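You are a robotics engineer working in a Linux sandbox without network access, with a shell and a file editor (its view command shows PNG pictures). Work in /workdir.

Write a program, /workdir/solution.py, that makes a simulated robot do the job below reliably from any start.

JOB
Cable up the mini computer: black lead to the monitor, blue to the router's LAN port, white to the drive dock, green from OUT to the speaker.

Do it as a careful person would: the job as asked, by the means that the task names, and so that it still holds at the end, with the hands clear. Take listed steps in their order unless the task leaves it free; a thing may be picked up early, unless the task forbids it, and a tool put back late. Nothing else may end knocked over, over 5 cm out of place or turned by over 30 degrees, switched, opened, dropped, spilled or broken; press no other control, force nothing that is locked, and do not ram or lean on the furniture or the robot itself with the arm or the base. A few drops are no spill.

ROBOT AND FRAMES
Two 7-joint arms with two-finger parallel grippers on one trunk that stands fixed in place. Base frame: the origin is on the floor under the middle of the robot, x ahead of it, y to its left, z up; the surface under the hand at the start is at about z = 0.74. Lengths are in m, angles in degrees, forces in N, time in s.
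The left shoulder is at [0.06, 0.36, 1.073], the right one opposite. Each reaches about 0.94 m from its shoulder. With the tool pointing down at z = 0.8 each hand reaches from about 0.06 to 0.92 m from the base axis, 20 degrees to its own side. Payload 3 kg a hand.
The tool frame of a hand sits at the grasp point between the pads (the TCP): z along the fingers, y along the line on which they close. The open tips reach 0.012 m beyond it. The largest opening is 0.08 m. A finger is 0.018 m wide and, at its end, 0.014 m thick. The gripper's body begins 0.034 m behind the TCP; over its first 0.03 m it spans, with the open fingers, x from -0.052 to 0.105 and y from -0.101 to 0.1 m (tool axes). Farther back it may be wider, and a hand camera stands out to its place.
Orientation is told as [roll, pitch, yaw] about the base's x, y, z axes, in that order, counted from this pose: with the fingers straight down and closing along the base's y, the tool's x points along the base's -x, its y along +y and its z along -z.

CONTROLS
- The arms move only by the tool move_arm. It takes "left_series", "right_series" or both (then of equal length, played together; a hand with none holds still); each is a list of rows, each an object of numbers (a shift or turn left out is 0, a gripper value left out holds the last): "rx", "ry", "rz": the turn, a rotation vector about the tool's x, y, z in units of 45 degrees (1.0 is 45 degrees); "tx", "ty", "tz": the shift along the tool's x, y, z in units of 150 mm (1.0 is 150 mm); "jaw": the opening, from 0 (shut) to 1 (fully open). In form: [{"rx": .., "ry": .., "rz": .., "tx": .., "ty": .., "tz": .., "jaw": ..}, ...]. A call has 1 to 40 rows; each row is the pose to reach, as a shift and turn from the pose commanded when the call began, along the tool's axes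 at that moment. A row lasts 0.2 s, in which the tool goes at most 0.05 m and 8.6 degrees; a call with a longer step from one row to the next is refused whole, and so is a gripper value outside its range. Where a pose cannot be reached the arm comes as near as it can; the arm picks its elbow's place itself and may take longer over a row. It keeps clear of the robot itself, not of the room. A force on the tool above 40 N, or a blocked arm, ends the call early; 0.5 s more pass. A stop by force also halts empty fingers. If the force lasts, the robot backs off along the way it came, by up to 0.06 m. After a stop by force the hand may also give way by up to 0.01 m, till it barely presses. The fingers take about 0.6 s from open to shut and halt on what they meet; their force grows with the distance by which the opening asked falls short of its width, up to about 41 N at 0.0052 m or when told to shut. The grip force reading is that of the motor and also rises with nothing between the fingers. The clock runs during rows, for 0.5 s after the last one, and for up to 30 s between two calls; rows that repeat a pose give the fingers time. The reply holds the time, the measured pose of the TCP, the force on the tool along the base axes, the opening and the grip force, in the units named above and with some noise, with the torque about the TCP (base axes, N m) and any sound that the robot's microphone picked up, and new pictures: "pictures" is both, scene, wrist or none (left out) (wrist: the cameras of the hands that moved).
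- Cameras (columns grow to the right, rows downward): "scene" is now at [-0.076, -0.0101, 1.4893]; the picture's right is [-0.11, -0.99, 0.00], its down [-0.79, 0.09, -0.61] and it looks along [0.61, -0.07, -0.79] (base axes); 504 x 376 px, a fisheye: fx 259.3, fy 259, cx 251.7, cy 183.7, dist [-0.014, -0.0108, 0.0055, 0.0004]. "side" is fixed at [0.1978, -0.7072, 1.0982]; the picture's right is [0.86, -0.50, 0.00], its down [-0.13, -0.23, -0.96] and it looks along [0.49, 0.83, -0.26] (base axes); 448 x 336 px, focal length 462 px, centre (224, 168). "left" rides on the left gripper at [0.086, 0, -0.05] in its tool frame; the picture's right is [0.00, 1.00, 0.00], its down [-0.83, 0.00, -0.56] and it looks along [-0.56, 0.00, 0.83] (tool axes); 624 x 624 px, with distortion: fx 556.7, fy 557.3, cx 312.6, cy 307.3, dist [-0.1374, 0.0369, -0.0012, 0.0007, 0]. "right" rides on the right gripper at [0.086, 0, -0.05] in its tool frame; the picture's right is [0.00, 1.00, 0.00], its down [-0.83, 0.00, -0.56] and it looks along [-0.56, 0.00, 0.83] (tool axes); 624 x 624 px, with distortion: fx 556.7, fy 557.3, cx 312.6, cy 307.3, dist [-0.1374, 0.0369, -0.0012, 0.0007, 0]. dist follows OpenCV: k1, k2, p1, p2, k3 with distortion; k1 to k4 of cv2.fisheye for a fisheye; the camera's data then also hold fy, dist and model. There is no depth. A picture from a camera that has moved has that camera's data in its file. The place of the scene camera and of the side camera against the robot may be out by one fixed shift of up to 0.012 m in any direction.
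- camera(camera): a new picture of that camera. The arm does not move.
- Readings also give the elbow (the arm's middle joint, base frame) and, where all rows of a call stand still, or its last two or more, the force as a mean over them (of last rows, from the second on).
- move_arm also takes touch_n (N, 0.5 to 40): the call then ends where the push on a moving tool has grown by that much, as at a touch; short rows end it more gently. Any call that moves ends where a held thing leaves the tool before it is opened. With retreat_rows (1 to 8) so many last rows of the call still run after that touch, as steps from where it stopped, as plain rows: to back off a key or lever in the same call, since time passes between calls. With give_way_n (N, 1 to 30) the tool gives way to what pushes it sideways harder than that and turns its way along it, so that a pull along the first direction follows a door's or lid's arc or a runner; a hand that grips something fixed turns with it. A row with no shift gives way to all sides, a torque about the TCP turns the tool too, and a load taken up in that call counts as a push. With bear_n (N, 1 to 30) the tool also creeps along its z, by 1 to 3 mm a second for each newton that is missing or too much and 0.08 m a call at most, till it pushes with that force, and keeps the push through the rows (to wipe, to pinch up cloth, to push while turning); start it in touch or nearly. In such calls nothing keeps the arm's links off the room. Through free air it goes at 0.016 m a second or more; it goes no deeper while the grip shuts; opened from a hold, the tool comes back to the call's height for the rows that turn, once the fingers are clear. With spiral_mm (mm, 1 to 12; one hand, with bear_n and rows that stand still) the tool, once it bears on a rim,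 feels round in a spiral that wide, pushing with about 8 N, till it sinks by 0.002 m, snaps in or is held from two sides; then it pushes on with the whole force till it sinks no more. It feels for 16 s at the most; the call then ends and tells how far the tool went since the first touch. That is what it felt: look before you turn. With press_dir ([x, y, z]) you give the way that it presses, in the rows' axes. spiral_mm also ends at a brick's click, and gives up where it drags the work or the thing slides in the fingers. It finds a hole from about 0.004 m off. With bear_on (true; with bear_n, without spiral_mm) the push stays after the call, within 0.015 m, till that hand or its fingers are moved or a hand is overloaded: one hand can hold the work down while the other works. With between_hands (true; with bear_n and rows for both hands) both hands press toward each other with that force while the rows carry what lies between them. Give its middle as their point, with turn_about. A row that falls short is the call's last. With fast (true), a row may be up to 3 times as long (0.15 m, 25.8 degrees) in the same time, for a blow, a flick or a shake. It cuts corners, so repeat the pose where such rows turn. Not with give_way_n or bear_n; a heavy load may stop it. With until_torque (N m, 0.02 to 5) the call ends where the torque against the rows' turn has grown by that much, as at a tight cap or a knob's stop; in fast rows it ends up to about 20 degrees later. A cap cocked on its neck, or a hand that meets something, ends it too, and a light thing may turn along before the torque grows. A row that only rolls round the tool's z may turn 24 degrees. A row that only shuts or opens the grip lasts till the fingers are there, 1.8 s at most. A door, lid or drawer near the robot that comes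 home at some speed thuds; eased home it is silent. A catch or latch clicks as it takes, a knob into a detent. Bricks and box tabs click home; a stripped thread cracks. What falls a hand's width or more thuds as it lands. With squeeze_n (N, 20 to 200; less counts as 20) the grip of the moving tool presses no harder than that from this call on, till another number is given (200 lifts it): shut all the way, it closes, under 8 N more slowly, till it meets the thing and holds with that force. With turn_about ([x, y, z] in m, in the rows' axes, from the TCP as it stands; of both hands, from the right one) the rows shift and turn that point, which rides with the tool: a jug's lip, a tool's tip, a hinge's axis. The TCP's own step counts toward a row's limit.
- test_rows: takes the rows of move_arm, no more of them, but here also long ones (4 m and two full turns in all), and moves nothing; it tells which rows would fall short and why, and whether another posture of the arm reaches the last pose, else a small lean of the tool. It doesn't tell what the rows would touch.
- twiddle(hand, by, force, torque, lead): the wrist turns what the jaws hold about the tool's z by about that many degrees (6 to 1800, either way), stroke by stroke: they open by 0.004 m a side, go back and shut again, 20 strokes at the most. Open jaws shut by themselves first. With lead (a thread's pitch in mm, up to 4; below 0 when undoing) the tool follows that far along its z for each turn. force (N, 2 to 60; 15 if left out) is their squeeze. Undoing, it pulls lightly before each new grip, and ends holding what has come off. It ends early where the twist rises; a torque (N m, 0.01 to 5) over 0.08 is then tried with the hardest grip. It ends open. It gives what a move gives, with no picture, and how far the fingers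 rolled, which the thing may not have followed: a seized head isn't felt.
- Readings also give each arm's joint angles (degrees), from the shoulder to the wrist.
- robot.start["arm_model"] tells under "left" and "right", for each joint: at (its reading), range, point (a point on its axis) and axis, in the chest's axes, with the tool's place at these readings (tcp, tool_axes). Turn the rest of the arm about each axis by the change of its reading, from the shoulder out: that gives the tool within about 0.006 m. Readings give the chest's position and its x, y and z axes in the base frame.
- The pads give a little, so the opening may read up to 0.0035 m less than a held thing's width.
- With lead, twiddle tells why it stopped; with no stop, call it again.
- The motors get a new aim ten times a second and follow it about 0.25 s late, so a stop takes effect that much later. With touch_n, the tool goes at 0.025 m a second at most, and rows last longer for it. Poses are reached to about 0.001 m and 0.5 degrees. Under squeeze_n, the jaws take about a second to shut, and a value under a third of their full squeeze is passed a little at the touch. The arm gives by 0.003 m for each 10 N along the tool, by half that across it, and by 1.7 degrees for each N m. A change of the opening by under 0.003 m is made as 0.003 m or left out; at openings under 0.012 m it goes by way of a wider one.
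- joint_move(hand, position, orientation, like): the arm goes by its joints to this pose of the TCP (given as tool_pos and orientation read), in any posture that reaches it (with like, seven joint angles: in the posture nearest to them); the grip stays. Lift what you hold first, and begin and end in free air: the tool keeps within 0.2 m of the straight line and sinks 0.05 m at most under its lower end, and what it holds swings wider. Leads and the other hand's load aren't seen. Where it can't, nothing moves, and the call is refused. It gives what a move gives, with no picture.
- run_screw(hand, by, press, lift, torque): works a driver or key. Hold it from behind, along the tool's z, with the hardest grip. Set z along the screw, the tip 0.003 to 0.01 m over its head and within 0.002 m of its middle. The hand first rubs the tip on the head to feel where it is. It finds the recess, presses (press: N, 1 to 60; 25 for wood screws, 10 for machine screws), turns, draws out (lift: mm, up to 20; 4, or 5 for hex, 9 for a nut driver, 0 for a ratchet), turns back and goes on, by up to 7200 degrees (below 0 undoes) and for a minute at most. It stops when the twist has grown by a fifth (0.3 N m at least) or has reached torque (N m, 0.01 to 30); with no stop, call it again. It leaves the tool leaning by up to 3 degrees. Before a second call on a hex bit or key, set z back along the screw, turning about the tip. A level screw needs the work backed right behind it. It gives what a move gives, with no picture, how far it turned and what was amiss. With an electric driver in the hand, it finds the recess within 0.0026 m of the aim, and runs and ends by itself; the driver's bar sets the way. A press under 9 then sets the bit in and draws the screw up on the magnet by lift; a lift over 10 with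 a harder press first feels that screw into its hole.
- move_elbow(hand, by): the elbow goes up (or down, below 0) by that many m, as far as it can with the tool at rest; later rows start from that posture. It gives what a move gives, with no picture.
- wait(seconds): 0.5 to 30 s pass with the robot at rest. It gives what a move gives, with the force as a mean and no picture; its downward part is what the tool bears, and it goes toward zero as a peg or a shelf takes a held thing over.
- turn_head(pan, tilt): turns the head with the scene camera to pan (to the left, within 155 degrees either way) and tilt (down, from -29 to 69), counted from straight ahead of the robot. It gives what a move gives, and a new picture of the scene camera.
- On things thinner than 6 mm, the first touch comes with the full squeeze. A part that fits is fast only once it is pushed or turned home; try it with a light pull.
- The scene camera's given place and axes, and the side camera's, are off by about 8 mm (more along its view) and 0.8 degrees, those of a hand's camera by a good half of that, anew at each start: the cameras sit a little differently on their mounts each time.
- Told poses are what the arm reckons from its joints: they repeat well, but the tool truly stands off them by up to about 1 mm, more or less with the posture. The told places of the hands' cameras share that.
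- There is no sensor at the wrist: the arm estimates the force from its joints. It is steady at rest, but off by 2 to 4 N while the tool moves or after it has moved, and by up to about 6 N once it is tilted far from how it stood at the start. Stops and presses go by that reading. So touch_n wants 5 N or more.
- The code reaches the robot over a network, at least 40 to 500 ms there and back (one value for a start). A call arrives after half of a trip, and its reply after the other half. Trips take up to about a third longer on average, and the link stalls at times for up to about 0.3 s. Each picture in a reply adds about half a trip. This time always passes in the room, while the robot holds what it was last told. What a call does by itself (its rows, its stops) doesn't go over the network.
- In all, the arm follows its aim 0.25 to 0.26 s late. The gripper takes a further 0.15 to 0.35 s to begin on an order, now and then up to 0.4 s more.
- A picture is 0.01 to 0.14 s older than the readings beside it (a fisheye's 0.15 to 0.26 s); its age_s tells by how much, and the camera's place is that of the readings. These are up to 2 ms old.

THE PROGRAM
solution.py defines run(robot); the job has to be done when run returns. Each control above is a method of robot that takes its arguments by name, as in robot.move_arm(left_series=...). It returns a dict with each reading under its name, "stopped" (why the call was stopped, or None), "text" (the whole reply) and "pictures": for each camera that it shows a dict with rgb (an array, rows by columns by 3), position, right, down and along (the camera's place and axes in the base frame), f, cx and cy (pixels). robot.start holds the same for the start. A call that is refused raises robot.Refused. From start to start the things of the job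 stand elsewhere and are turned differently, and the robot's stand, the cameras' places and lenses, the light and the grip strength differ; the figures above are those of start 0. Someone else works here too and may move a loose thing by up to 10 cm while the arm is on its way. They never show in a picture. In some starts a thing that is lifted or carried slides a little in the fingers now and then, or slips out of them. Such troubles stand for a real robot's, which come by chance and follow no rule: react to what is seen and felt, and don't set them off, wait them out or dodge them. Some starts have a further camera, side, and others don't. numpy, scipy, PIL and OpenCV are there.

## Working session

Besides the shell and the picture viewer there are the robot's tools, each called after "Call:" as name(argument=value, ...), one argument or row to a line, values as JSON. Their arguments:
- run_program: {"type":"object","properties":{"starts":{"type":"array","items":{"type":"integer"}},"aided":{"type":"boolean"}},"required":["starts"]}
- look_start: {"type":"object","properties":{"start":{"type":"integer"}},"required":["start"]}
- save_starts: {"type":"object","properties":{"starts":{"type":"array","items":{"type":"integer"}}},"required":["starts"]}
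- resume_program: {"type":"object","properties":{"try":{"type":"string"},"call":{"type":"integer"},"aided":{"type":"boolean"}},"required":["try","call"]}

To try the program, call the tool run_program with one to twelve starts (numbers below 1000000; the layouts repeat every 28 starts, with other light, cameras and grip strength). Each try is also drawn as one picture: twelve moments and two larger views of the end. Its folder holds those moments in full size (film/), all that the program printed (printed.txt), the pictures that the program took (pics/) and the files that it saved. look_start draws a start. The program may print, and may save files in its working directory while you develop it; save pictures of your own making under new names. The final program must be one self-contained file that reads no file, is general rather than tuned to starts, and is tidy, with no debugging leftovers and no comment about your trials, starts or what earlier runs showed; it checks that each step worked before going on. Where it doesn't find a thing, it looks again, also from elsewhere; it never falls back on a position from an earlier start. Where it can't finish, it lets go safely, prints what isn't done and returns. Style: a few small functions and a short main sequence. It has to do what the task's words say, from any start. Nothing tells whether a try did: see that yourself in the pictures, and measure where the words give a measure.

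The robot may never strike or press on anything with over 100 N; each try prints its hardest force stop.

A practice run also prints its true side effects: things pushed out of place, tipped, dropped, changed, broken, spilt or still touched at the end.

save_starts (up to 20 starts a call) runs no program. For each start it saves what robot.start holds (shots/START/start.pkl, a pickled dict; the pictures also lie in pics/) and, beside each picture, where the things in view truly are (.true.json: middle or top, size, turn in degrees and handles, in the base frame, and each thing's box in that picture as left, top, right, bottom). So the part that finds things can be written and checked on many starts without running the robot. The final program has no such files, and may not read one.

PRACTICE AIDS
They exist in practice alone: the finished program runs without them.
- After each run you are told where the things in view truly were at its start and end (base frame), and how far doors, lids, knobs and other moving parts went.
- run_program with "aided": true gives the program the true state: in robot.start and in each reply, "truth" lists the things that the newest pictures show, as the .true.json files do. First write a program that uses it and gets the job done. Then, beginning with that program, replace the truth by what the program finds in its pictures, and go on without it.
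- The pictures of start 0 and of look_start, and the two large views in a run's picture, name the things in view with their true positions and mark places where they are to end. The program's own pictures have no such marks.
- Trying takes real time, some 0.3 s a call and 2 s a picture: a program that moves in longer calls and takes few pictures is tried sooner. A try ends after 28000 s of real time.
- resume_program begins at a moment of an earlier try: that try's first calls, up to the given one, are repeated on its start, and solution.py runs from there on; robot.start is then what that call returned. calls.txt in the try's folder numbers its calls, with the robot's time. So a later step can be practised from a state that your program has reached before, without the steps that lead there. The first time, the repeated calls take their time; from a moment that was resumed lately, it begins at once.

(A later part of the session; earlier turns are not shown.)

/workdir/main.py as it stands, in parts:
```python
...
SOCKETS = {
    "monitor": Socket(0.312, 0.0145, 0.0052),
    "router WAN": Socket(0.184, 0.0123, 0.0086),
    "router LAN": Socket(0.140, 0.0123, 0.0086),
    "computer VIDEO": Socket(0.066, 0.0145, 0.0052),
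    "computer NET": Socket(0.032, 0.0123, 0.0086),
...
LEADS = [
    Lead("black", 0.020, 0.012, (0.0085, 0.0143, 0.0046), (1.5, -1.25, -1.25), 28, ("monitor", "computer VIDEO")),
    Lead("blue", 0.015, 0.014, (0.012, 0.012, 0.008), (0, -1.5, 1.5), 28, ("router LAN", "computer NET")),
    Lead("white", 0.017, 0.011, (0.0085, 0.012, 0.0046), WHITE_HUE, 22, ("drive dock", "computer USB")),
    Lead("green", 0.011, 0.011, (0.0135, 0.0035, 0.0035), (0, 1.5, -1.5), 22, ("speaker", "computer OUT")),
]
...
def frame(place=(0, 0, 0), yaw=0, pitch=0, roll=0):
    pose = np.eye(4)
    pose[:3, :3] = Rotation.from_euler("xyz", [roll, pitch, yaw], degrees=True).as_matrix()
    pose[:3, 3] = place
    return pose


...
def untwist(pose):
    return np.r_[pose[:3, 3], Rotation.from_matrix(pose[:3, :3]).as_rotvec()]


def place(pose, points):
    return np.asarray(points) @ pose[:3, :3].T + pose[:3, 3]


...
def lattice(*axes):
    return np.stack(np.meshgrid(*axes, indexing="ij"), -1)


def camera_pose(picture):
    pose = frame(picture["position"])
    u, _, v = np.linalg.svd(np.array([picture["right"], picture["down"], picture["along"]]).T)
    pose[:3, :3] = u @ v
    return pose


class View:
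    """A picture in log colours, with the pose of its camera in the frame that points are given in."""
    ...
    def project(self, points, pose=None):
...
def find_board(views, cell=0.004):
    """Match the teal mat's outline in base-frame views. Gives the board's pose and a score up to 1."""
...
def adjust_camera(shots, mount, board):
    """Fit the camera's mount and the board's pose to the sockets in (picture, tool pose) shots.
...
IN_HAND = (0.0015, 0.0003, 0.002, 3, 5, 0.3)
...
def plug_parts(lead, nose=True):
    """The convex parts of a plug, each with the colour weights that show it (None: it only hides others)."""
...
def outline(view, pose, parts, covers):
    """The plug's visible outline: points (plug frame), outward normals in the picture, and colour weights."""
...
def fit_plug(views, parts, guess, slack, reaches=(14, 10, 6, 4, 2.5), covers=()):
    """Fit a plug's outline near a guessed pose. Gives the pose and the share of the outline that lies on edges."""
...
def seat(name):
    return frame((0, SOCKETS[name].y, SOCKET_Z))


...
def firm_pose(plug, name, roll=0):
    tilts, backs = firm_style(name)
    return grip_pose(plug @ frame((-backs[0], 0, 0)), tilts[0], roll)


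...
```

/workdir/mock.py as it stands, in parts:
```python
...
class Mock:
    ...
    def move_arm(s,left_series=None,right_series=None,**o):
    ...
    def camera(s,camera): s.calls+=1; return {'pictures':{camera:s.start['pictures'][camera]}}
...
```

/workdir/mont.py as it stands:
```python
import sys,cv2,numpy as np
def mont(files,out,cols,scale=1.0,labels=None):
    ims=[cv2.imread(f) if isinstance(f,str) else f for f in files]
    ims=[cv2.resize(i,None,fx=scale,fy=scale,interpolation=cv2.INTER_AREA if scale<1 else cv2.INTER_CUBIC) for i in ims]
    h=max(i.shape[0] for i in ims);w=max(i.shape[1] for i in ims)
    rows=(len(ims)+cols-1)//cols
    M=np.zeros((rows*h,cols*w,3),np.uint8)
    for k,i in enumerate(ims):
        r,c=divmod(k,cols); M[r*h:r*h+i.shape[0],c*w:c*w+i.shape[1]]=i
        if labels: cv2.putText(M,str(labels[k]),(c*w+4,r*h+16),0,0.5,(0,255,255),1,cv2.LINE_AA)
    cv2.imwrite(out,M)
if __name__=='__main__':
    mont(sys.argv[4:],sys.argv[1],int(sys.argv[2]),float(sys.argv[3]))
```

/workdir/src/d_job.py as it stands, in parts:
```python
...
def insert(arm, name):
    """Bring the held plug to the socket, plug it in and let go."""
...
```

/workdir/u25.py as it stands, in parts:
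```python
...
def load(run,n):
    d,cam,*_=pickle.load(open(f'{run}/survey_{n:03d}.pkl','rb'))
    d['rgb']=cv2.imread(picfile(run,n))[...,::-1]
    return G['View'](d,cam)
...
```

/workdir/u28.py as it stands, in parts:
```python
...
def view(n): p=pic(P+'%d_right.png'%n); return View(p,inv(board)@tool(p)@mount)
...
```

```bash
cd /workdir && P=runs/026_start7001/pics; python3 - <<'E'
import sys; sys.path.insert(0,'.')
from mont import mont
P='runs/026_start7001/pics/'
n=['061','064','078','081','083','086','097','099','103','116','119','122']
mont([P+f'{k}_left.png' for k in n],'v/m7001.png',4,0.6,n)
E
cat $P/083_left.json | head -c 900; echo; sed -n 44,75p runs/026_start7001/calls.txt | tr '\n' ';'; cat dev.py
```

```text
{"position": [0.6236, 0.1102, 0.9104], "right": [-0.2743, 0.9617, 0.0025], "down": [0.7962, 0.2256, 0.5615], "along": [0.5394, 0.156, -0.8274], "f": 556.7, "cx": 312.6, "cy": 307.3, "fy": 557.3, "dist": [-0.1374, 0.0369, -0.0012, 0.0007, 0], "model": "radial", "age_s": 0.042}
44 69.8 s move_arm;45 72.9 s move_arm;46 74.4 s move_arm;47 74.6 s camera;48 76.2 s move_arm;49 76.4 s camera;50 77.8 s move_arm;51 79.6 s move_arm;52 79.8 s camera;53 82.2 s move_arm;54 83.3 s move_arm;55 84.4 s move_arm;56 88.4 s move_arm;57 89.7 s move_arm;58 90.8 s move_arm;59 92.5 s move_arm;60 93.7 s move_arm;61 95.0 s move_arm;62 97.7 s move_arm;63 97.9 s camera;64 101.1 s move_arm;65 101.3 s camera;66 104.8 s move_arm;67 105.2 s camera;68 108.8 s move_arm;69 109.0 s camera;70 112.4 s move_arm;71 113.5 s move_arm;72 116.4 s move_arm;73 118.1 s move_arm;74 120.0 s move_arm;75 123.3 s move_arm;

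# ================================================================ development wrapper
import pickle, time, traceback
np.set_printoptions(precision=1,suppress=True,linewidth=200)
LOG=open('log.txt','a')
def log(*a): print(*a,file=LOG,flush=True)
def pz(P): 
    r=Rotation.from_matrix(P[:3,:3]).as_euler('xyz',degrees=True)
    return '(%.1f %.1f %.1f | %.1f %.1f %.1f)'%(*(P[:3,3]*1000),*r)
def tz(P): return pz(P@np.diag([-1.,1,-1,1]))
STATE={'n':0,'calls':0,'truth':None}
class Spy:
    def __init__(s,r): s._r=r; s.start=r.start; s.Refused=r.Refused
    def __getattr__(s,k):
        f=getattr(s._r,k)
        def g(**kw):
            STATE['calls']+=1
            L=f(**kw)
            if L.get('truth'): STATE['truth']=L['truth']
            return L
        return g
_send=Arm.send
def send(self,rows,**o):
    L=_send(self,rows,**o)
    extra=[l for l in L['text'].split('\n') if not l.startswith(('t:','left','right','chest','head','stop'))]
    F=self.board[:3,:3].T@self.read('contact_force')
    st=L['stopped'] or ''
    log(f"   #{STATE['calls']} t={L['t']:.0f}",self.side[0],len(rows),tz(self.pose()),'F',F,'gap %.1f'%(self.read('finger_gap')*1000),o.get('touch_n',''),'TOUCH' if 'changed by as much' in st else st[:200],extra or '','j',self.read('joint angles').round().astype(int)[[0,2,3,6]])
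    return L
Arm.send=send
def draw(view,parts,pose,covers=(),S=2,half=110,name='fit'):
    c=view.project(place(pose,[-0.015,0,0])).astype(int)
    pts,n,h=outline(view,pose,parts,list(covers))
    M=np.array([[S,0,-S*(c[0]-half)],[0,S,-S*(c[1]-half)]],float)
    im=cv2.warpAffine(np.ascontiguousarray(view.picture['rgb'][...,::-1]),M,(2*half*S,2*half*S),flags=cv2.INTER_CUBIC)
    for p in view.project(place(pose,pts)): cv2.circle(im,tuple(np.round((p-c+half)*S).astype(int)),1,(0,0,255),-1)
    cv2.imwrite(f"{name}_{view.picture['n']:03d}.jpg",im)
_look=Arm.snap
def snap(self):
    p=_look(self); n=STATE['calls']; p['n']=n
    pickle.dump(({a:b for a,b in p.items() if a!='rgb'},self.pose()@self.mount,self.mount,self.held,self.board,self.pose()),open(f"survey_{n:03d}.pkl",'wb'))
    return p
Arm.snap=snap
_fit=fit_plug
FITS=[]
def fit_plug(views,parts,guess,slack,reaches=(14,10,6,4,2.5),covers=()):
    r=_fit(views,parts,guess,slack,reaches,covers)
    if slack is IN_HAND or slack is IN_SOCKET: FITS.append((views[0],parts,guess,covers,r,'hand' if slack is IN_HAND else 'seat'))
    return r
def flush():
    for n in sorted({f[0].picture['n'] for f in FITS}):
        F=[f for f in FITS if f[0].picture['n']==n]; v,parts,guess,covers,r,kind=max(F,key=lambda f:f[4][1])
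        log('  fit',kind,f"#{n}",'change',pz(inv(F[0][2])@r[0]),'score %.2f (first %.2f of %d)'%(r[1],F[0][4][1],len(F)))
        draw(v,parts,r[0],covers,name=kind)
    FITS.clear()
_sv=Survey.__init__
def sv(self,views,*a):
    _sv(self,views,*a)
    log(f"  survey #{STATE['calls']}",*['%s(%.1f %.1f %.1f|%.0f %.0f %.0f)'%(l.name,*middle(p)*1000,*angles(p)) for l,p in self.plugs])
Survey.__init__=sv
_re=Arm.raise_elbow
def re_(self):
    a=self.read('joint angles'); n=STATE['calls']; _re(self)
    if STATE['calls']>n: log('  elbow',a.round(),'->',self.read('joint angles').round(),self.reading['stopped'])
Arm.raise_elbow=re_
def wrap(name,show=None):
    if name not in globals(): return
    f=globals()[name]
    def g(*a,**k):
        if not show: log('>',name,*[x.name if isinstance(x,Lead) else x.side if isinstance(x,Arm) else x for x in a if isinstance(x,(str,Lead,Arm))])
        try: r=f(*a,**k); flush()
        except Trouble as e:
            flush()
            if not getattr(e,'told',0): log('!!',name,f"#{STATE['calls']}",e)
            e.told=1; raise
        if show: log('  =',name,show(r,*a))
        return r
    globals()[name]=g
wrap('find_board',lambda r,*a:(pz(r[0]),round(float(r[1]),2)))
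wrap('adjust_camera',lambda r,sh,m,b:(pz(inv(m)@r[0]),pz(inv(b)@r[1]),pz(r[1]),r[2]))
wrap('see_socket',lambda r,*a:(a[1],pz(inv(seat(a[1]))@r)))
wrap('choose_grasp',lambda r,*a:r and f'{r.arm.side} {"firm" if r.firm else "loose"} cost {r.cost:.1f} {tz(r.pose)} open {r.opening*1000:.1f} strain {r.arm.strain(r.pose):.2f}')
wrap('choose_release',lambda r,arm,*a:'hand '+tz(r)+' plug '+pz(r@arm.held@frame((-BODY/2,0,0))))
wrap('see_in_hand',lambda r,arm:pz(np.diag([-1.,1,-1,1])@arm.held))
wrap('push_home',lambda r,arm,n,s,*a:(r,'SNAP' if arm.snapped else 'NO-SNAP',pz(inv(s)@arm.pose()@arm.held)))
def true_gap(arm,lead,name):
    arms=[arm]
    T=STATE['truth']
    if not T: return ''
    B=inv(arms[0].board); at=seat(name)[:3,3]
    P=[(place(B,t['centre']),t) for t in T if t['name']==lead.name+' plug']
    D=[(place(B,t['centre']),t) for t in T if t.get('size',[0])[0]>0.09 and 0.77<t['centre'][2]<0.85]
    if not P or not D: return ''
    p,t=min(P,key=lambda q:norm(q[0]-at)); d,u=min(D,key=lambda q:abs(q[0][1]-at[1]))
    return 'TRUE tip %.1f of %.1f (%s face %.1f)'%((p[0]+t['size'][2]/2-(d[0]-u['size'][1]/2))*1000,lead.nose[0]*1000,u['name'],(d[0]-u['size'][1]/2)*1000)
wrap('see_seated',lambda r,*a:(r is not None and pz(inv(seat(a[2]))@r),true_gap(*a)))
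for n in ('calibrate','take','insert','shift','connect','recover','push_again'): wrap(n)
_run=run
def run(robot):
    t=time.time()
    try: _run(Spy(robot))
    finally: log('END real %.0f s'%(time.time()-t))
```

View /workdir/v/m7001.png

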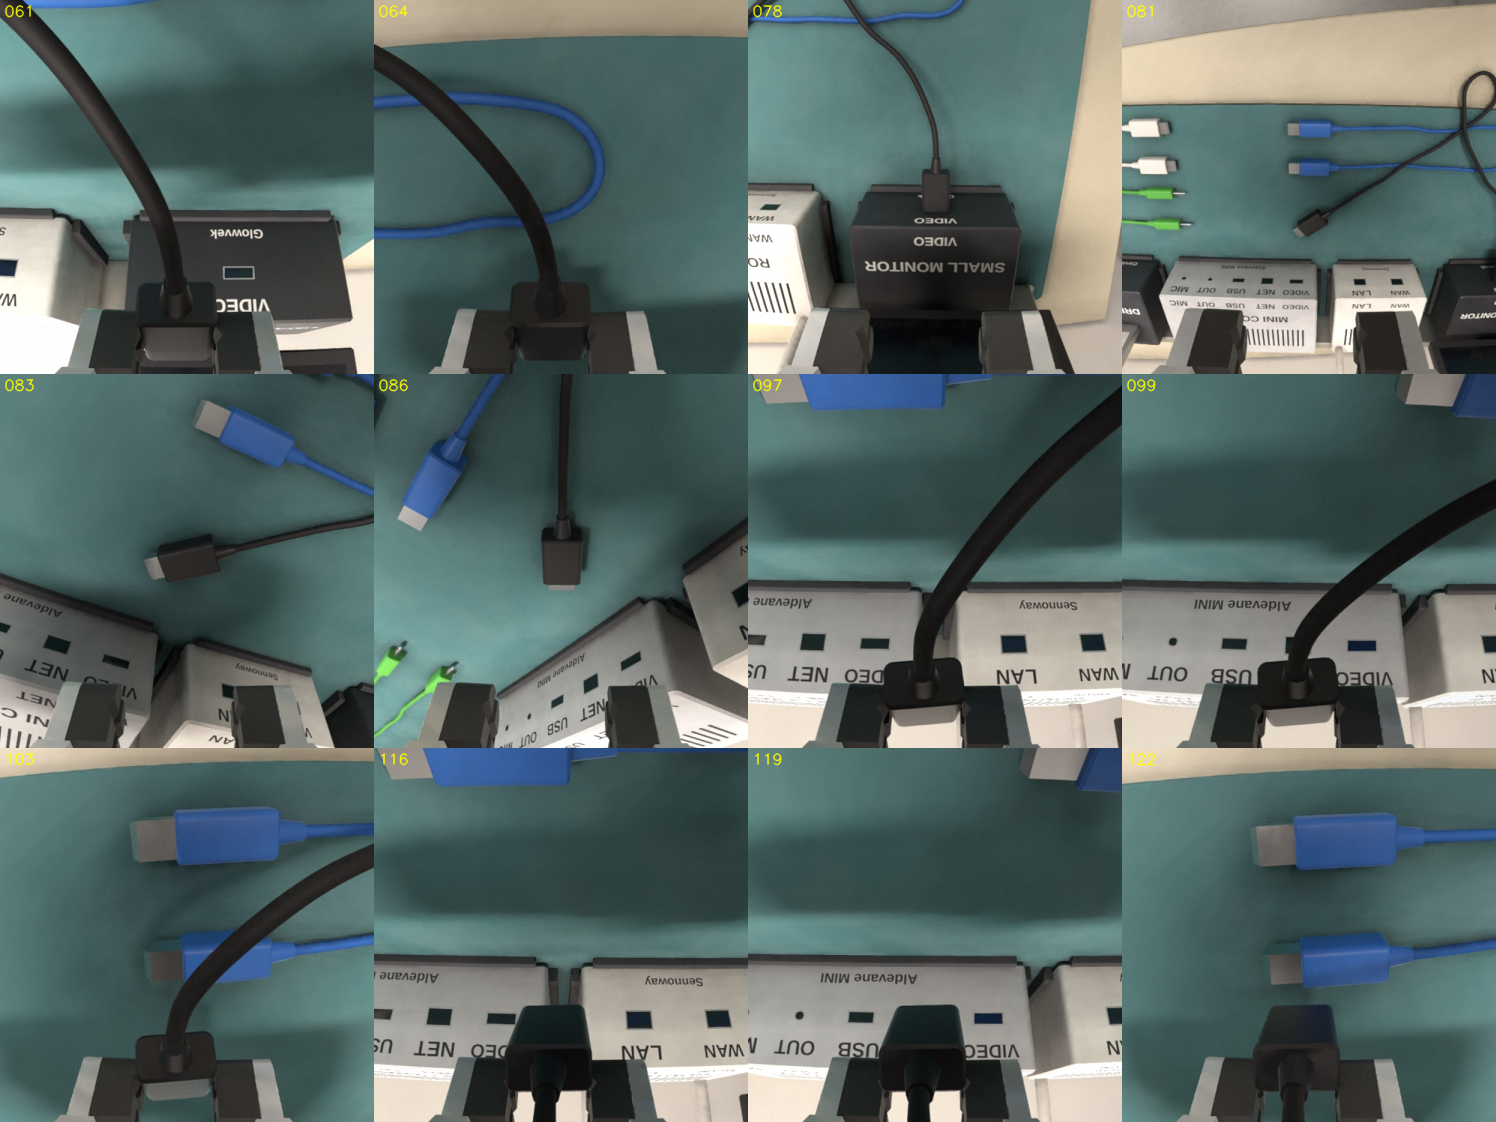

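```bash
cd /workdir && cat > w0.py <<'E'
import json,glob,os,sys,pickle
from main import *
from PIL import Image
from mont import mont
np.set_printoptions(precision=1,suppress=True,linewidth=200)
def pz(P): 
    r=Rotation.from_matrix(P[:3,:3]).as_euler('xyz',degrees=True)
    return '(%.1f %.1f %.1f | %.1f %.1f %.1f)'%(*(P[:3,3]*1000),*r)
FL=np.diag([-1.,1,-1,1])
def pic(f):
    d=json.load(open(f[:-4]+'.json')); d['rgb']=np.array(Image.open(f).convert('RGB')); return d
M0=np.eye(4); M0[:3,3]=(0.086,0,-0.05)
a=np.array([-0.56,0,0.83]);a/=norm(a); M0[:3,:3]=np.array([[0,1,0],np.cross(a,[0,1,0]),a]).T
def calib(run,side):
    fs=sorted(glob.glob(f'{run}/pics/*_{side}.png'))[1:8]
    ps=[pic(f) for f in fs]
    board,sc=find_board([View(ps[0],camera_pose(ps[0]))])
    shots=[(p,camera_pose(p)@inv(M0)) for p in ps[1:]]
    return adjust_camera(shots,M0,board)
def draw(view,parts,pose,covers=(),S=2,c=(312,500),half=125):
    c=np.array(c)
    pts,n,h=outline(view,pose,parts,list(covers))
    M=np.array([[S,0,-S*(c[0]-half)],[0,S,-S*(c[1]-half)]],float)
    im=cv2.warpAffine(np.ascontiguousarray(view.picture['rgb'][...,::-1]),M,(2*half*S,2*half*S),flags=cv2.INTER_CUBIC)
    im=(255*(im/255.)**0.6).astype(np.uint8)
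    for p in view.project(place(pose,pts)): cv2.circle(im,tuple(np.round((p-c+half)*S).astype(int)),1,(0,0,255),-1)
    return im
def pads(gap): 
    half=gap/2
    return [lattice([-0.009, 0.009], [side * half, side * 0.03], [-0.006, 0.012]).reshape(-1, 3) for side in (-1, 1)]
E
cat > w1.py <<'E'
from w0 import *
run='runs/026_start7001'
mount,board,n=calib(run,'left'); print(pz(inv(M0)@mount),pz(board),n)
lead=LEADS[0]; parts=plug_parts(lead,nose=False); P=pads(0.0185)
plug=frame((0,0,0.006)); held0=inv(firm_pose(plug,'monitor'))@plug
print('nominal',pz(FL@held0))
ims=[];lab=[]
held=held0
for k in ('064','103','122','142'):
    v=View(pic(f'{run}/pics/{k}_left.png'),mount)
    if k=='103': held=held0
    h,s=fit_plug([v],parts,held,IN_HAND,covers=P); print(k,'first',pz(FL@h),round(s,2))
    if s<0.75:
        guesses=[h]+[frame((x,0,0.01),pitch=p)@frame((0,0,-0.01))@held for x,p in product((0,0.005,-0.005),(0,10,-10,20,-20))]
        fits=[fit_plug([v],parts,g,IN_HAND,covers=P) for g in guesses]
        h,s=max(fits,key=lambda f:f[1]-0.3*norm(untwist(inv(held)@f[0])[3:])); print('   multi',pz(FL@h),round(s,2))
    ims.append(draw(v,parts,h,P)); lab.append(f'{k} {s:.2f}')
    held=h
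    guesses=[frame((x,0,z+0.01),pitch=p)@frame((0,0,-0.01))@held0 for x,z,p in product((0,0.005,-0.005),(0,-0.004),range(-60,61,10))]
    fits=sorted([fit_plug([v],parts,g,IN_HAND,covers=P) for g in guesses],key=lambda f:-f[1])
    for f in fits[:4]: print('      wide',pz(FL@f[0]),round(f[1],2))
    ims.append(draw(v,parts,fits[0][0],P)); lab.append(f'{k} wide {fits[0][1]:.2f}')
mont(ims[::2]+ims[1::2],'v/w1.png',4,0.8,lab[::2]+lab[1::2])
E
python3 w1.py
```

```text
(3.6 -1.0 10.2 | 0.2 -0.3 -0.5) (777.6 51.3 746.0 | 0.0 0.0 -6.8) 38
nominal (17.4 0.0 -14.4 | 0.0 15.0 0.0)
064 first (17.6 0.7 -16.7 | -1.0 12.6 0.5) 0.86
      wide (17.5 0.7 -16.6 | -0.9 12.7 0.5) 0.86
      wide (17.5 0.7 -16.6 | -1.0 12.7 0.5) 0.86
      wide (17.6 0.7 -16.7 | -1.0 12.6 0.5) 0.86
      wide (17.5 0.7 -16.6 | -1.0 12.7 0.5) 0.85
103 first (18.8 0.3 -16.1 | -5.6 11.8 0.1) 0.53
   multi (17.8 0.1 -19.9 | -5.6 20.1 -0.3) 0.65
      wide (17.8 0.1 -19.9 | -5.6 20.1 -0.3) 0.65
      wide (17.8 0.6 -19.9 | -5.0 20.2 0.7) 0.64
      wide (17.8 0.3 -19.9 | -5.3 20.2 0.2) 0.64
      wide (18.0 0.3 -20.0 | -5.3 20.1 0.2) 0.63
122 first (12.7 -0.0 -20.1 | -2.8 29.1 -1.0) 0.43
   multi (3.2 -0.2 -29.4 | -3.0 57.2 -2.1) 0.58
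      wide (1.6 0.5 -30.8 | -1.4 62.7 0.8) 0.81
      wide (1.6 0.4 -30.5 | -1.3 62.0 0.5) 0.8
      wide (2.4 0.2 -29.6 | -2.2 58.7 -0.6) 0.62
      wide (2.6 0.2 -29.3 | -2.2 57.8 -0.7) 0.61
142 first (-5.8 0.3 -31.6 | -2.0 78.7 -2.3) 0.71
   multi (-6.8 0.4 -32.0 | -1.0 81.9 -0.8) 0.87
      wide (-5.9 0.3 -30.7 | -0.7 78.7 -1.3) 0.61
      wide (-6.3 0.3 -30.6 | 0.4 80.4 -1.3) 0.58
      wide (-4.7 0.3 -30.0 | -0.9 75.2 -1.4) 0.57
      wide (12.7 0.4 -18.9 | -0.6 28.7 -0.1) 0.52
```

View /workdir/v/w1.png

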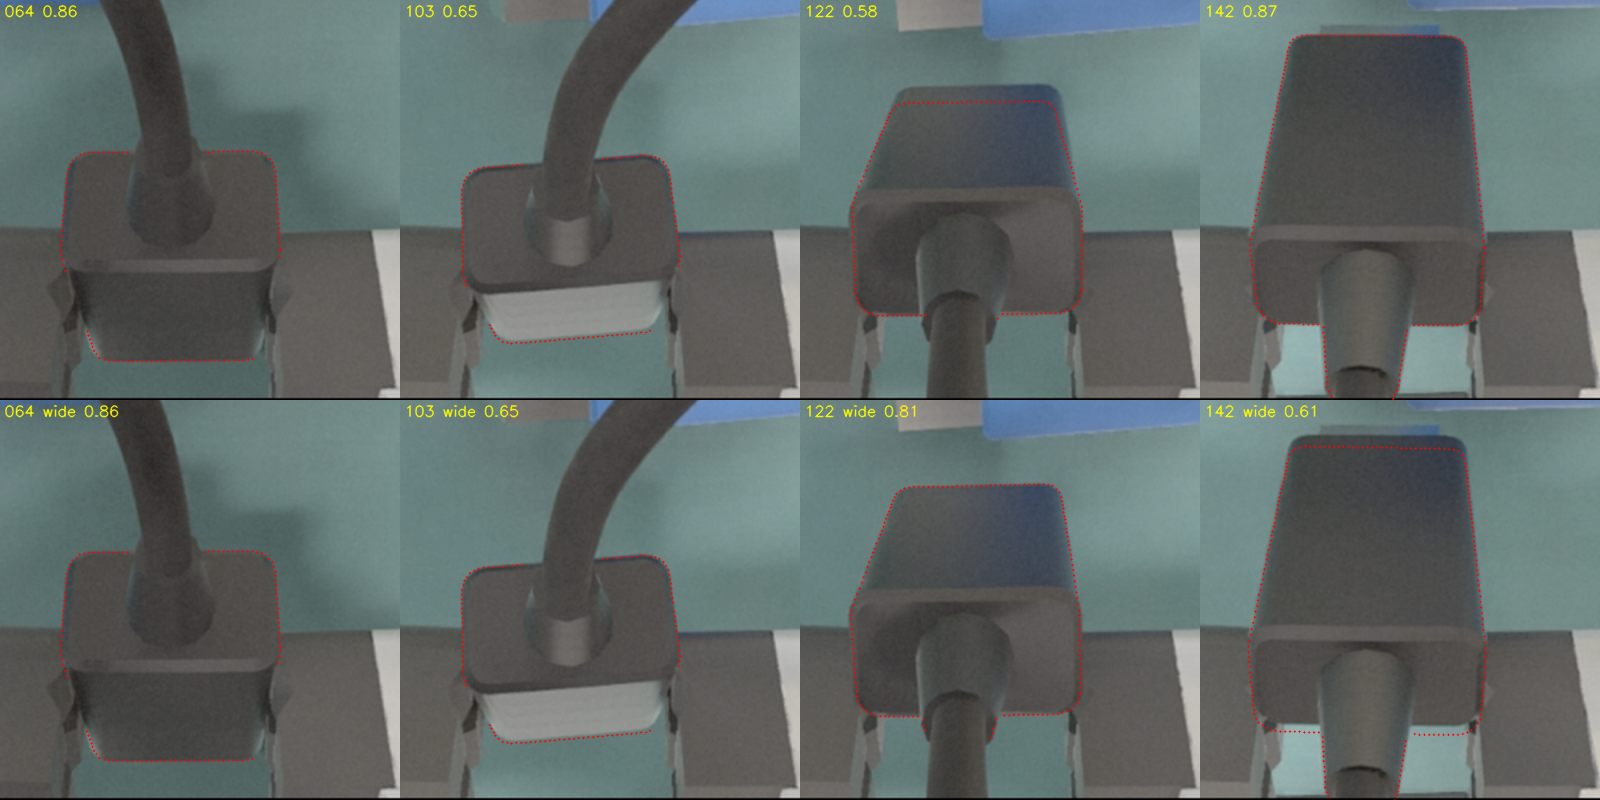

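```bash
cd /workdir && nproc && cat > w2.py <<'E'
# collect in-hand pictures of unaided tries, with the guess that the hand's pose implies
from w0 import *
from multiprocessing import Pool
def one(run):
    out=[]
    for side in ('right','left'):
        fs=sorted(glob.glob(f'{run}/pics/*_{side}.png'))
        mount,board,n=calib(run,side)
        prev=None
        for f in fs[8:]:
            d=json.load(open(f[:-4]+'.json')); tool=inv(board)@camera_pose(d)@inv(M0)
            tilt=np.degrees(np.arctan2(tool[0,2],-tool[2,2]))
            issock=abs(tilt-28)<1 and abs(tool[0,3]+0.085)<0.004
            if prev is not None and not issock:
                y=prev[1,3]; name=min(SOCKETS,key=lambda s:abs(SOCKETS[s].y-(ys[0]-0.03*(1 if side=='left' else -1))))
                lead=[l for l in LEADS if name in l.sockets]
                if lead and tool[2,3]<0.09:
                    g=inv(tool)@frame((-0.105,SOCKETS[name].y,0.033),pitch=30)
                    out.append(dict(f=f,mount=mount,lead=lead[0].name,name=name,guess=g))
            if issock:
                ys=[tool[1,3]] if prev is None else ys
                prev=tool
            else: prev=None
    return out
if __name__=='__main__':
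    runs=sorted(glob.glob('runs/025_*')+glob.glob('runs/026_*'))
    with Pool(4) as p: R=sum(p.map(one,runs),[])
    pickle.dump(R,open('hand.pkl','wb')); print(len(R))
    for r in R:
        if '7001' in r['f'] or '5024' in r['f']: print(r['f'][5:],r['name'],pz(FL@r['guess']))
E
OMP_NUM_THREADS=1 python3 w2.py
```

```text
2
167
025_start5024/pics/213_right.png drive dock (18.3 -0.8 -14.6 | -0.2 15.0 -0.0)
025_start5024/pics/247_right.png computer USB (17.7 -0.5 -14.5 | -0.1 15.1 0.1)
025_start5024/pics/280_right.png speaker (22.0 -1.2 -26.8 | 4.7 30.5 0.2)
025_start5024/pics/298_right.png speaker (21.0 -0.7 -26.4 | 3.4 30.7 -0.1)
025_start5024/pics/315_right.png speaker (20.9 -0.4 -29.6 | 6.2 32.6 0.3)
025_start5024/pics/361_right.png speaker (21.4 -0.9 -20.3 | 2.1 30.3 0.4)
025_start5024/pics/410_right.png computer OUT (17.2 -0.8 -16.0 | 2.0 15.2 0.1)
025_start5024/pics/066_left.png monitor (17.9 0.4 -16.6 | -2.9 15.5 0.0)
025_start5024/pics/105_left.png computer VIDEO (19.1 2.0 -18.6 | -6.0 15.3 -0.1)
025_start5024/pics/141_left.png router LAN (17.1 0.9 -13.2 | -0.0 15.1 -0.4)
025_start5024/pics/176_left.png computer NET (17.3 0.9 -14.0 | -0.2 15.4 -0.3)
026_start7001/pics/331_right.png drive dock (16.8 -0.6 -18.0 | -0.2 21.6 -0.1)
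026_start7001/pics/363_right.png computer USB (16.6 0.8 -17.8 | -1.1 21.3 0.0)
026_start7001/pics/414_right.png speaker (19.6 0.9 -28.3 | -0.2 30.0 0.0)
026_start7001/pics/064_left.png monitor (18.8 1.5 -17.5 | -4.7 15.2 -0.2)
026_start7001/pics/103_left.png computer VIDEO (16.6 0.6 -20.2 | -6.0 21.1 -0.2)
026_start7001/pics/122_left.png computer VIDEO (17.7 -0.7 -20.4 | -5.2 20.1 -0.1)
026_start7001/pics/142_left.png computer VIDEO (12.4 0.5 -20.1 | -2.3 29.6 -0.9)
026_start7001/pics/228_left.png computer VIDEO (16.3 1.0 -16.4 | 2.0 21.0 -0.2)
026_start7001/pics/262_left.png router LAN (18.4 0.5 -17.0 | -4.1 15.2 -0.1)
026_start7001/pics/296_left.png computer NET (16.9 1.6 -18.8 | -0.1 21.2 -0.4)
026_start7001/pics/464_left.png computer OUT (16.5 0.9 -15.9 | 1.8 15.4 -0.1)
```

```bash
cd /workdir && cat > solution.py <<'E'
import numpy as np
from scipy.spatial.transform import Rotation
def show(robot,side):
    r=robot.camera(camera=side); T=r.get('truth') or []
    r2=robot.camera(camera='scene'); T+=r2.get('truth') or []
    seen=set()
    for t in T:
        k=(t['name'],tuple(t['centre']))
        if k not in seen and ('black plug' in t['name'] or 'mini' in t['name'] or 'router' in t['name'] or 'monitor' in t['name']): print({a:b for a,b in t.items() if a not in('box',)})
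        seen.add(k)
def run(robot):
    s=robot.start; side='left'
    print({k:v for k,v in s.items() if k.startswith(side)})
    show(robot,side)
    roll,pitch,yaw=s['left_orientation']
    R=Rotation.from_euler('xyz',[roll,pitch,yaw],degrees=True).as_matrix()@np.diag([-1.,1,-1])
    d=R.T@np.array([np.cos(np.radians(-6.8)),np.sin(np.radians(-6.8)),0])
    for k in range(7):
        v=d*0.0015/0.15
        r=robot.move_arm(left_series=[dict(tx=v[0],ty=v[1],tz=v[2])]*2,touch_n=20)
        print(r['left_tool_pos'],r['left_orientation'],r['left_contact_force'],r['left_finger_gap'],r['stopped'])
    show(robot,side)
E
grep -n "" runs/025_start5024/calls.txt | sed -n 225,250p | cut -d: -f2 | tr '\n' ';'
```

```text
225 386.1 s camera;226 389.8 s move_arm;227 390.0 s camera;228 393.6 s move_arm;229 394.7 s move_arm;230 397.6 s move_arm;231 399.4 s move_arm;232 400.9 s move_arm;233 405.4 s move_arm;234 408.1 s move_arm;235 409.6 s move_arm;236 409.9 s camera;237 411.5 s move_arm;238 411.6 s camera;239 413.3 s move_arm;240 415.2 s move_arm;241 415.4 s camera;242 418.0 s move_arm;243 419.1 s move_arm;244 420.3 s move_arm;245 423.0 s move_arm;246 440.2 s move_arm;247 441.5 s move_arm;248 442.6 s move_arm;249 444.9 s move_arm;250 446.5 s move_arm;
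```

Call:
resume_program(
  try="026_start7001",
  call=86,
  aided=true,
)

```text
start 7001: the program ran to its end; ended at 145 s after 11 calls; force stops 0; side effects: cab black lead a is still touched; picture: runs/027_start7001/film.png
truly, at the start (base frame, m): black lead middle [0.725, 0.283, 0.749]; black plug middle [0.729, 0.137, 0.752], turned 173.0 degrees; black plug middle [0.688, 0.142, 0.752], turned 173.0 degrees; blue lead middle [0.65, 0.292, 0.749]; blue plug middle [0.654, 0.144, 0.753], turned 173.0 degrees; blue plug middle [0.612, 0.149, 0.753], turned 173.0 degrees; white lead middle [0.597, -0.155, 0.748]; white plug middle [0.635, -0.014, 0.751], turned -7.0 degrees; white plug middle [0.593, -0.009, 0.751], turned -7.0 degrees; green lead middle [0.672, -0.164, 0.748]; green plug middle [0.711, -0.02, 0.751], turned -7.0 degrees; green plug middle [0.669, -0.015, 0.751], turned -7.0 degrees; speaker middle [0.794, -0.248, 0.821], turned -97.0 degrees; door lever middle [0.389, 0.622, 1.021], turned to -0.0 degrees (shut 0.0, open 40.0); drive dock middle [0.809, -0.119, 0.807], turned -97.0 degrees; teal job board middle [0.741, 0.055, 0.766], turned -97.0 degrees
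truly, at the end (base frame, m): black lead middle [0.678, 0.254, 0.763]; black plug middle [0.77, 0.118, 0.78], turned -97.0 degrees; black plug middle [0.804, 0.361, 0.78], turned -95.0 degrees; blue lead middle [0.65, 0.292, 0.749]; blue plug middle [0.653, 0.144, 0.753], turned 173.0 degrees; blue plug middle [0.612, 0.149, 0.753], turned 173.0 degrees; white lead middle [0.597, -0.155, 0.748]; white plug middle [0.635, -0.014, 0.751], turned -7.0 degrees; white plug middle [0.593, -0.009, 0.751], turned -7.0 degrees; green lead middle [0.672, -0.164, 0.748]; green plug middle [0.711, -0.02, 0.751], turned -7.0 degrees; green plug middle [0.669, -0.015, 0.751], turned -7.0 degrees; teal job board middle [0.741, 0.055, 0.766], turned -97.0 degrees; mini computer middle [0.828, 0.045, 0.777], turned -97.0 degrees; router middle [0.847, 0.205, 0.816], turned -97.0 degrees; drive dock middle [0.809, -0.119, 0.807], turned -97.0 degrees
truly, parts that move: door lever turns from 0 (shut) to 40 (open) degrees: -0 at the start, -0 to -0 on the way, -0 at the end
{'left_tool_pos': [0.752, 0.1183, 0.7923], 'left_orientation': [5.9, -19.5, -8.8], 'left_contact_force': [-0.7, -0.9, 0.6], 'left_torque': [0.07, 0.0, 0.15], 'left_finger_gap': 0.0191, 'left_gripper_force': 21.7, 'left_joint angles': [26.1, 48.7, -7.5, 94.7, -13.7, 19.7, 26.4], 'left_elbow': [0.3259, 0.2411, 1.22], "left joints allow a turn about the tool's z of": [260.0, -130.0]}
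{'name': 'black plug', 'centre': [0.764, 0.118, 0.779], 'size': [0.02, 0.012, 0.039], 'yaw': -97.0, 'tilt': 90, 'foot_top_z': [0.772, 0.786]}
{'name': 'black plug', 'centre': [0.804, 0.361, 0.78], 'size': [0.02, 0.012, 0.039], 'yaw': -95.0, 'tilt': 91, 'foot_top_z': [0.773, 0.786]}
{'name': 'mini computer', 'centre': [0.828, 0.045, 0.777], 'size': [0.18, 0.1, 0.062], 'yaw': -97.0, 'tilt': 0, 'foot_top_z': [0.746, 0.808]}
{'name': 'router', 'centre': [0.847, 0.205, 0.816], 'size': [0.104, 0.1, 0.14], 'yaw': -97.0, 'tilt': 0, 'foot_top_z': [0.746, 0.886]}
[0.7536, 0.1182, 0.7925] [5.9, -19.6, -8.8] [-1.5, -1.3, 0.7] 0.0191 None
[0.7545, 0.1183, 0.7928] [5.9, -19.6, -8.9] [-2.4, -1.3, 1.9] 0.0191 None
[0.7556, 0.118, 0.7929] [6.0, -19.5, -8.8] [-5.1, -0.7, 1.7] 0.0191 None
[0.7563, 0.1179, 0.7928] [6.0, -19.4, -8.8] [-6.2, -0.8, 1.9] 0.0191 None
[0.7571, 0.1181, 0.793] [6.0, -19.3, -8.8] [-9.5, -0.7, 3.1] 0.0191 None
[0.7572, 0.1181, 0.793] [6.0, -19.3, -8.8] [-14.7, 0.6, 5.5] 0.0191 None
[0.7575, 0.1182, 0.7925] [5.6, -19.1, -8.6] [-18.3, 2.7, 4.8] 0.0191 None
{'name': 'black plug', 'centre': [0.77, 0.118, 0.78], 'size': [0.02, 0.012, 0.039], 'yaw': -97.0, 'tilt': 91, 'foot_top_z': [0.773, 0.787]}
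{'name': 'black plug', 'centre': [0.804, 0.361, 0.78], 'size': [0.02, 0.012, 0.039], 'yaw': -95.0, 'tilt': 91, 'foot_top_z': [0.774, 0.786]}
{'name': 'mini computer', 'centre': [0.828, 0.045, 0.777], 'size': [0.18, 0.1, 0.062], 'yaw': -97.0, 'tilt': 0, 'foot_top_z': [0.746, 0.808]}
{'name': 'router', 'centre': [0.847, 0.205, 0.816], 'size': [0.104, 0.1, 0.14], 'yaw': -97.0, 'tilt': 0, 'foot_top_z': [0.746, 0.886]}
```

```bash
cd /workdir && cat > solution.py <<'E'
import numpy as np
def run(robot):
    s=robot.start
    print(s['text'][:900])
    r=robot.camera(camera='left')
    for t in r['truth']:
        if 'black plug' in t['name']: print({a:b for a,b in t.items() if a!='box'})
E
```

```text
(no output)
```

Call:
resume_program(
  try="026_start7001",
  call=87,
  aided=true,
)

```text
start 7001: the program ran to its end; ended at 140 s after 1 calls; force stops 0; side effects: cab black lead a is still touched; picture: runs/028_start7001/film.png
truly, at the start (base frame, m): black lead middle [0.725, 0.283, 0.749]; black plug middle [0.729, 0.137, 0.752], turned 173.0 degrees; black plug middle [0.688, 0.142, 0.752], turned 173.0 degrees; blue lead middle [0.65, 0.292, 0.749]; blue plug middle [0.654, 0.144, 0.753], turned 173.0 degrees; blue plug middle [0.612, 0.149, 0.753], turned 173.0 degrees; white lead middle [0.597, -0.155, 0.748]; white plug middle [0.635, -0.014, 0.751], turned -7.0 degrees; white plug middle [0.593, -0.009, 0.751], turned -7.0 degrees; green lead middle [0.672, -0.164, 0.748]; green plug middle [0.711, -0.02, 0.751], turned -7.0 degrees; green plug middle [0.669, -0.015, 0.751], turned -7.0 degrees; speaker middle [0.794, -0.248, 0.821], turned -97.0 degrees; door lever middle [0.389, 0.622, 1.021], turned to -0.0 degrees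 (shut 0.0, open 40.0); drive dock middle [0.809, -0.119, 0.807], turned -97.0 degrees; teal job board middle [0.741, 0.055, 0.766], turned -97.0 degrees
truly, at the end (base frame, m): black lead middle [0.677, 0.254, 0.763]; black plug middle [0.77, 0.118, 0.78], turned -97.0 degrees; blue lead middle [0.65, 0.292, 0.749]; blue plug middle [0.653, 0.144, 0.753], turned 173.0 degrees; blue plug middle [0.612, 0.149, 0.753], turned 173.0 degrees; white lead middle [0.597, -0.155, 0.748]; white plug middle [0.635, -0.014, 0.751], turned -7.0 degrees; white plug middle [0.593, -0.009, 0.751], turned -7.0 degrees; green lead middle [0.672, -0.164, 0.748]; green plug middle [0.711, -0.02, 0.751], turned -7.0 degrees; green plug middle [0.669, -0.015, 0.751], turned -7.0 degrees; teal job board middle [0.741, 0.055, 0.766], turned -97.0 degrees; mini computer middle [0.828, 0.045, 0.777], turned -97.0 degrees; router middle [0.847, 0.205, 0.816], turned -97.0 degrees; drive dock middle [0.809, -0.119, 0.807], turned -97.0 degrees; small monitor middle [0.864, 0.354, 0.837], turned -97.0 degrees
truly, parts that move: door lever turns from 0 (shut) to 40 (open) degrees: -0 at the start, -0 to -0 on the way, -0 at the end
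t: 139.3
left_tool_pos: [0.7575, 0.1182, 0.7928]
left_orientation: [6.1, -19.1, -8.7]
left_contact_force: [-4.4, 0.3, -0.8]
left_torque: [0.03, -0.22, 0.17]
left_finger_gap: 0.0191
left_gripper_force: 21.7
left_joint angles: [25.7, 49.4, -7.2, 92.9, -13.3, 21.2, 25.9]
left_elbow: [0.3289, 0.2421, 1.216]
right_tool_pos: [0.4802, -0.4202, 1.1002]
right_orientation: [-0.1, 0.1, -0.1]
right_contact_force: [0.6, -1.3, -0.6]
right_torque: [0.25, 0.02, 0.07]
right_finger_gap: 0.0799
right_gripper_force: 0.0
right_joint angles: [12.5, -24.0, -18.7, 137.8, -8.3, 65.4, -1.1]
right_elbow: [0.0101, -0.3979, 1.393]
left joints allow a turn about the tool's z of: [260.0, -130.0]
chest position: [-0.0001, -0.0, 1.073]
chest axes: [[1.0, 0.0, 0.0001], [0.0, 1.0, 0.0], [-0.0001, 0.0, 1.0]]
head pan, tilt: [-1.1, 47.5]
stopped in row 11 (left hand): the force on the tool changed by as much as was asked; t
{'name': 'black plug', 'centre': [0.77, 0.118, 0.78], 'size': [0.02, 0.012, 0.039], 'yaw': -97.0, 'tilt': 91, 'foot_top_z': [0.773, 0.787]}
```

Call:
resume_program(
  try="026_start7001",
  call=88,
  aided=true,
)

```text
start 7001: the program ran to its end; ended at 159 s after 1 calls; force stops 0; side effects: cab computer is still touched; cab black lead a is still touched; picture: runs/029_start7001/film.png
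truly, at the start (base frame, m): black lead middle [0.725, 0.283, 0.749]; black plug middle [0.729, 0.137, 0.752], turned 173.0 degrees; black plug middle [0.688, 0.142, 0.752], turned 173.0 degrees; blue lead middle [0.65, 0.292, 0.749]; blue plug middle [0.654, 0.144, 0.753], turned 173.0 degrees; blue plug middle [0.612, 0.149, 0.753], turned 173.0 degrees; white lead middle [0.597, -0.155, 0.748]; white plug middle [0.635, -0.014, 0.751], turned -7.0 degrees; white plug middle [0.593, -0.009, 0.751], turned -7.0 degrees; green lead middle [0.672, -0.164, 0.748]; green plug middle [0.711, -0.02, 0.751], turned -7.0 degrees; green plug middle [0.669, -0.015, 0.751], turned -7.0 degrees; speaker middle [0.794, -0.248, 0.821], turned -97.0 degrees; door lever middle [0.389, 0.622, 1.021], turned to -0.0 degrees (shut 0.0, open 40.0); drive dock middle [0.809, -0.119, 0.807], turned -97.0 degrees; teal job board middle [0.741, 0.055, 0.766], turned -97.0 degrees
truly, at the end (base frame, m): black lead middle [0.694, 0.241, 0.784]; black plug middle [0.775, 0.117, 0.795], turned -95.0 degrees; blue lead middle [0.65, 0.292, 0.749]; blue plug middle [0.654, 0.144, 0.753], turned 173.0 degrees; blue plug middle [0.612, 0.149, 0.753], turned 173.0 degrees; white lead middle [0.597, -0.155, 0.748]; white plug middle [0.635, -0.014, 0.751], turned -7.0 degrees; white plug middle [0.594, -0.009, 0.751], turned -7.0 degrees; green lead middle [0.672, -0.164, 0.748]; green plug middle [0.711, -0.02, 0.751], turned -7.0 degrees; green plug middle [0.669, -0.015, 0.751], turned -7.0 degrees; teal job board middle [0.741, 0.055, 0.766], turned -97.0 degrees; mini computer middle [0.828, 0.045, 0.777], turned -97.0 degrees; router middle [0.848, 0.205, 0.816], turned -97.0 degrees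; drive dock middle [0.809, -0.119, 0.807], turned -97.0 degrees; small monitor middle [0.865, 0.354, 0.837], turned -97.0 degrees
truly, parts that move: door lever turns from 0 (shut) to 40 (open) degrees: -0 at the start, -0 to -0 on the way, -0 at the end
t: 159.1
left_tool_pos: [0.7758, 0.1147, 0.8156]
left_orientation: [5.4, -10.1, -7.9]
left_contact_force: [-7.0, -0.2, 3.0]
left_mean force: [-9.95, 0.62, 1.13]
left_torque: [0.37, -0.06, 0.08]
left_finger_gap: 0.0191
left_gripper_force: 22.0
left_joint angles: [21.7, 51.8, -2.3, 80.5, -8.8, 39.4, 19.3]
left_elbow: [0.3391, 0.2519, 1.2041]
right_tool_pos: [0.48, -0.4201, 1.1001]
right_orientation: [-0.1, 0.1, -0.1]
right_contact_force: [1.4, -0.3, -0.9]
right_mean force: [0.92, -1.14, -0.71]
right_torque: [-0.03, 0.07, 0.02]
right_finger_gap: 0.0799
right_gripper_force: 0.1
right_joint angles: [12.5, -24.0, -18.7, 137.8, -8.3, 65.4, -1.1]
right_elbow: [0.0101, -0.398, 1.3931]
left joints allow a turn about the tool's z of: [250.0, -120.0]
the left tool went since the first touch: [0.0183, -0.0036, 0.0231]
chest position: [-0.0002, -0.0, 1.073]
chest axes: [[1.0, 0.0, 0.0003], [0.0, 1.0, 
{'name': 'black plug', 'centre': [0.775, 0.117, 0.795], 'size': [0.02, 0.012, 0.039], 'yaw': -95.0, 'tilt': 39, 'foot_top_z': [0.775, 0.815]}
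```

```bash
cd /workdir && cp main.py solution.py && ls runs/027_start7001/pics runs/028_start7001/pics | tr '\n' ' ' && cat > w3.py <<'E'
from w0 import *
run='runs/026_start7001'
mount,board,n=calib(run,'left')
lead=LEADS[0]; parts=plug_parts(lead,nose=False); P=pads(0.0191)
g=FL@frame((0.0166,0.0006,-0.0202),0,21.1,-6)
fs=[f'{run}/pics/097_left.png',f'{run}/pics/103_left.png']+sorted(glob.glob('runs/027_start7001/pics/*_left.png'))[-2:]
ims=[];lab=[]
for f in fs:
    p=pic(f); v=View(p,mount); h,s=fit_plug([v],parts,g,IN_HAND,covers=P)
    tool=inv(board)@camera_pose(p)@inv(M0)
    print(f,pz(FL@h),round(s,2),'world',pz(inv(seat('computer VIDEO'))@tool@h))
    ims.append(draw(v,parts,h,P,c=(312,480),half=144)); lab.append(f[-22:])
mont(ims,'v/w3.png',4,0.68,lab)
E
python3 w3.py
```

```text
runs/027_start7001/pics: 108_left.json 108_left.png 109_scene.json 109_scene.png 118_left.json 118_left.png 119_scene.json 119_scene.png  runs/028_start7001/pics: 110_left.json 110_left.png runs/026_start7001/pics/097_left.png (18.3 0.2 -20.6 | -5.8 20.8 -0.2) 0.84 world (-59.2 29.4 34.9 | -5.4 -7.3 -0.1)
runs/026_start7001/pics/103_left.png (18.1 0.3 -20.0 | -5.4 20.1 0.2) 0.62 world (-103.6 -0.3 -1.0 | 0.6 29.0 0.3)
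runs/027_start7001/pics/108_left.png (17.8 0.5 -19.7 | -2.2 17.8 0.2) 0.59 world (-10.8 -0.2 0.2 | 3.4 -2.0 -0.0)
runs/027_start7001/pics/118_left.png (17.9 0.5 -19.2 | -1.9 16.8 0.3) 0.59 world (-5.1 0.2 1.0 | 3.4 -2.5 0.1)
```

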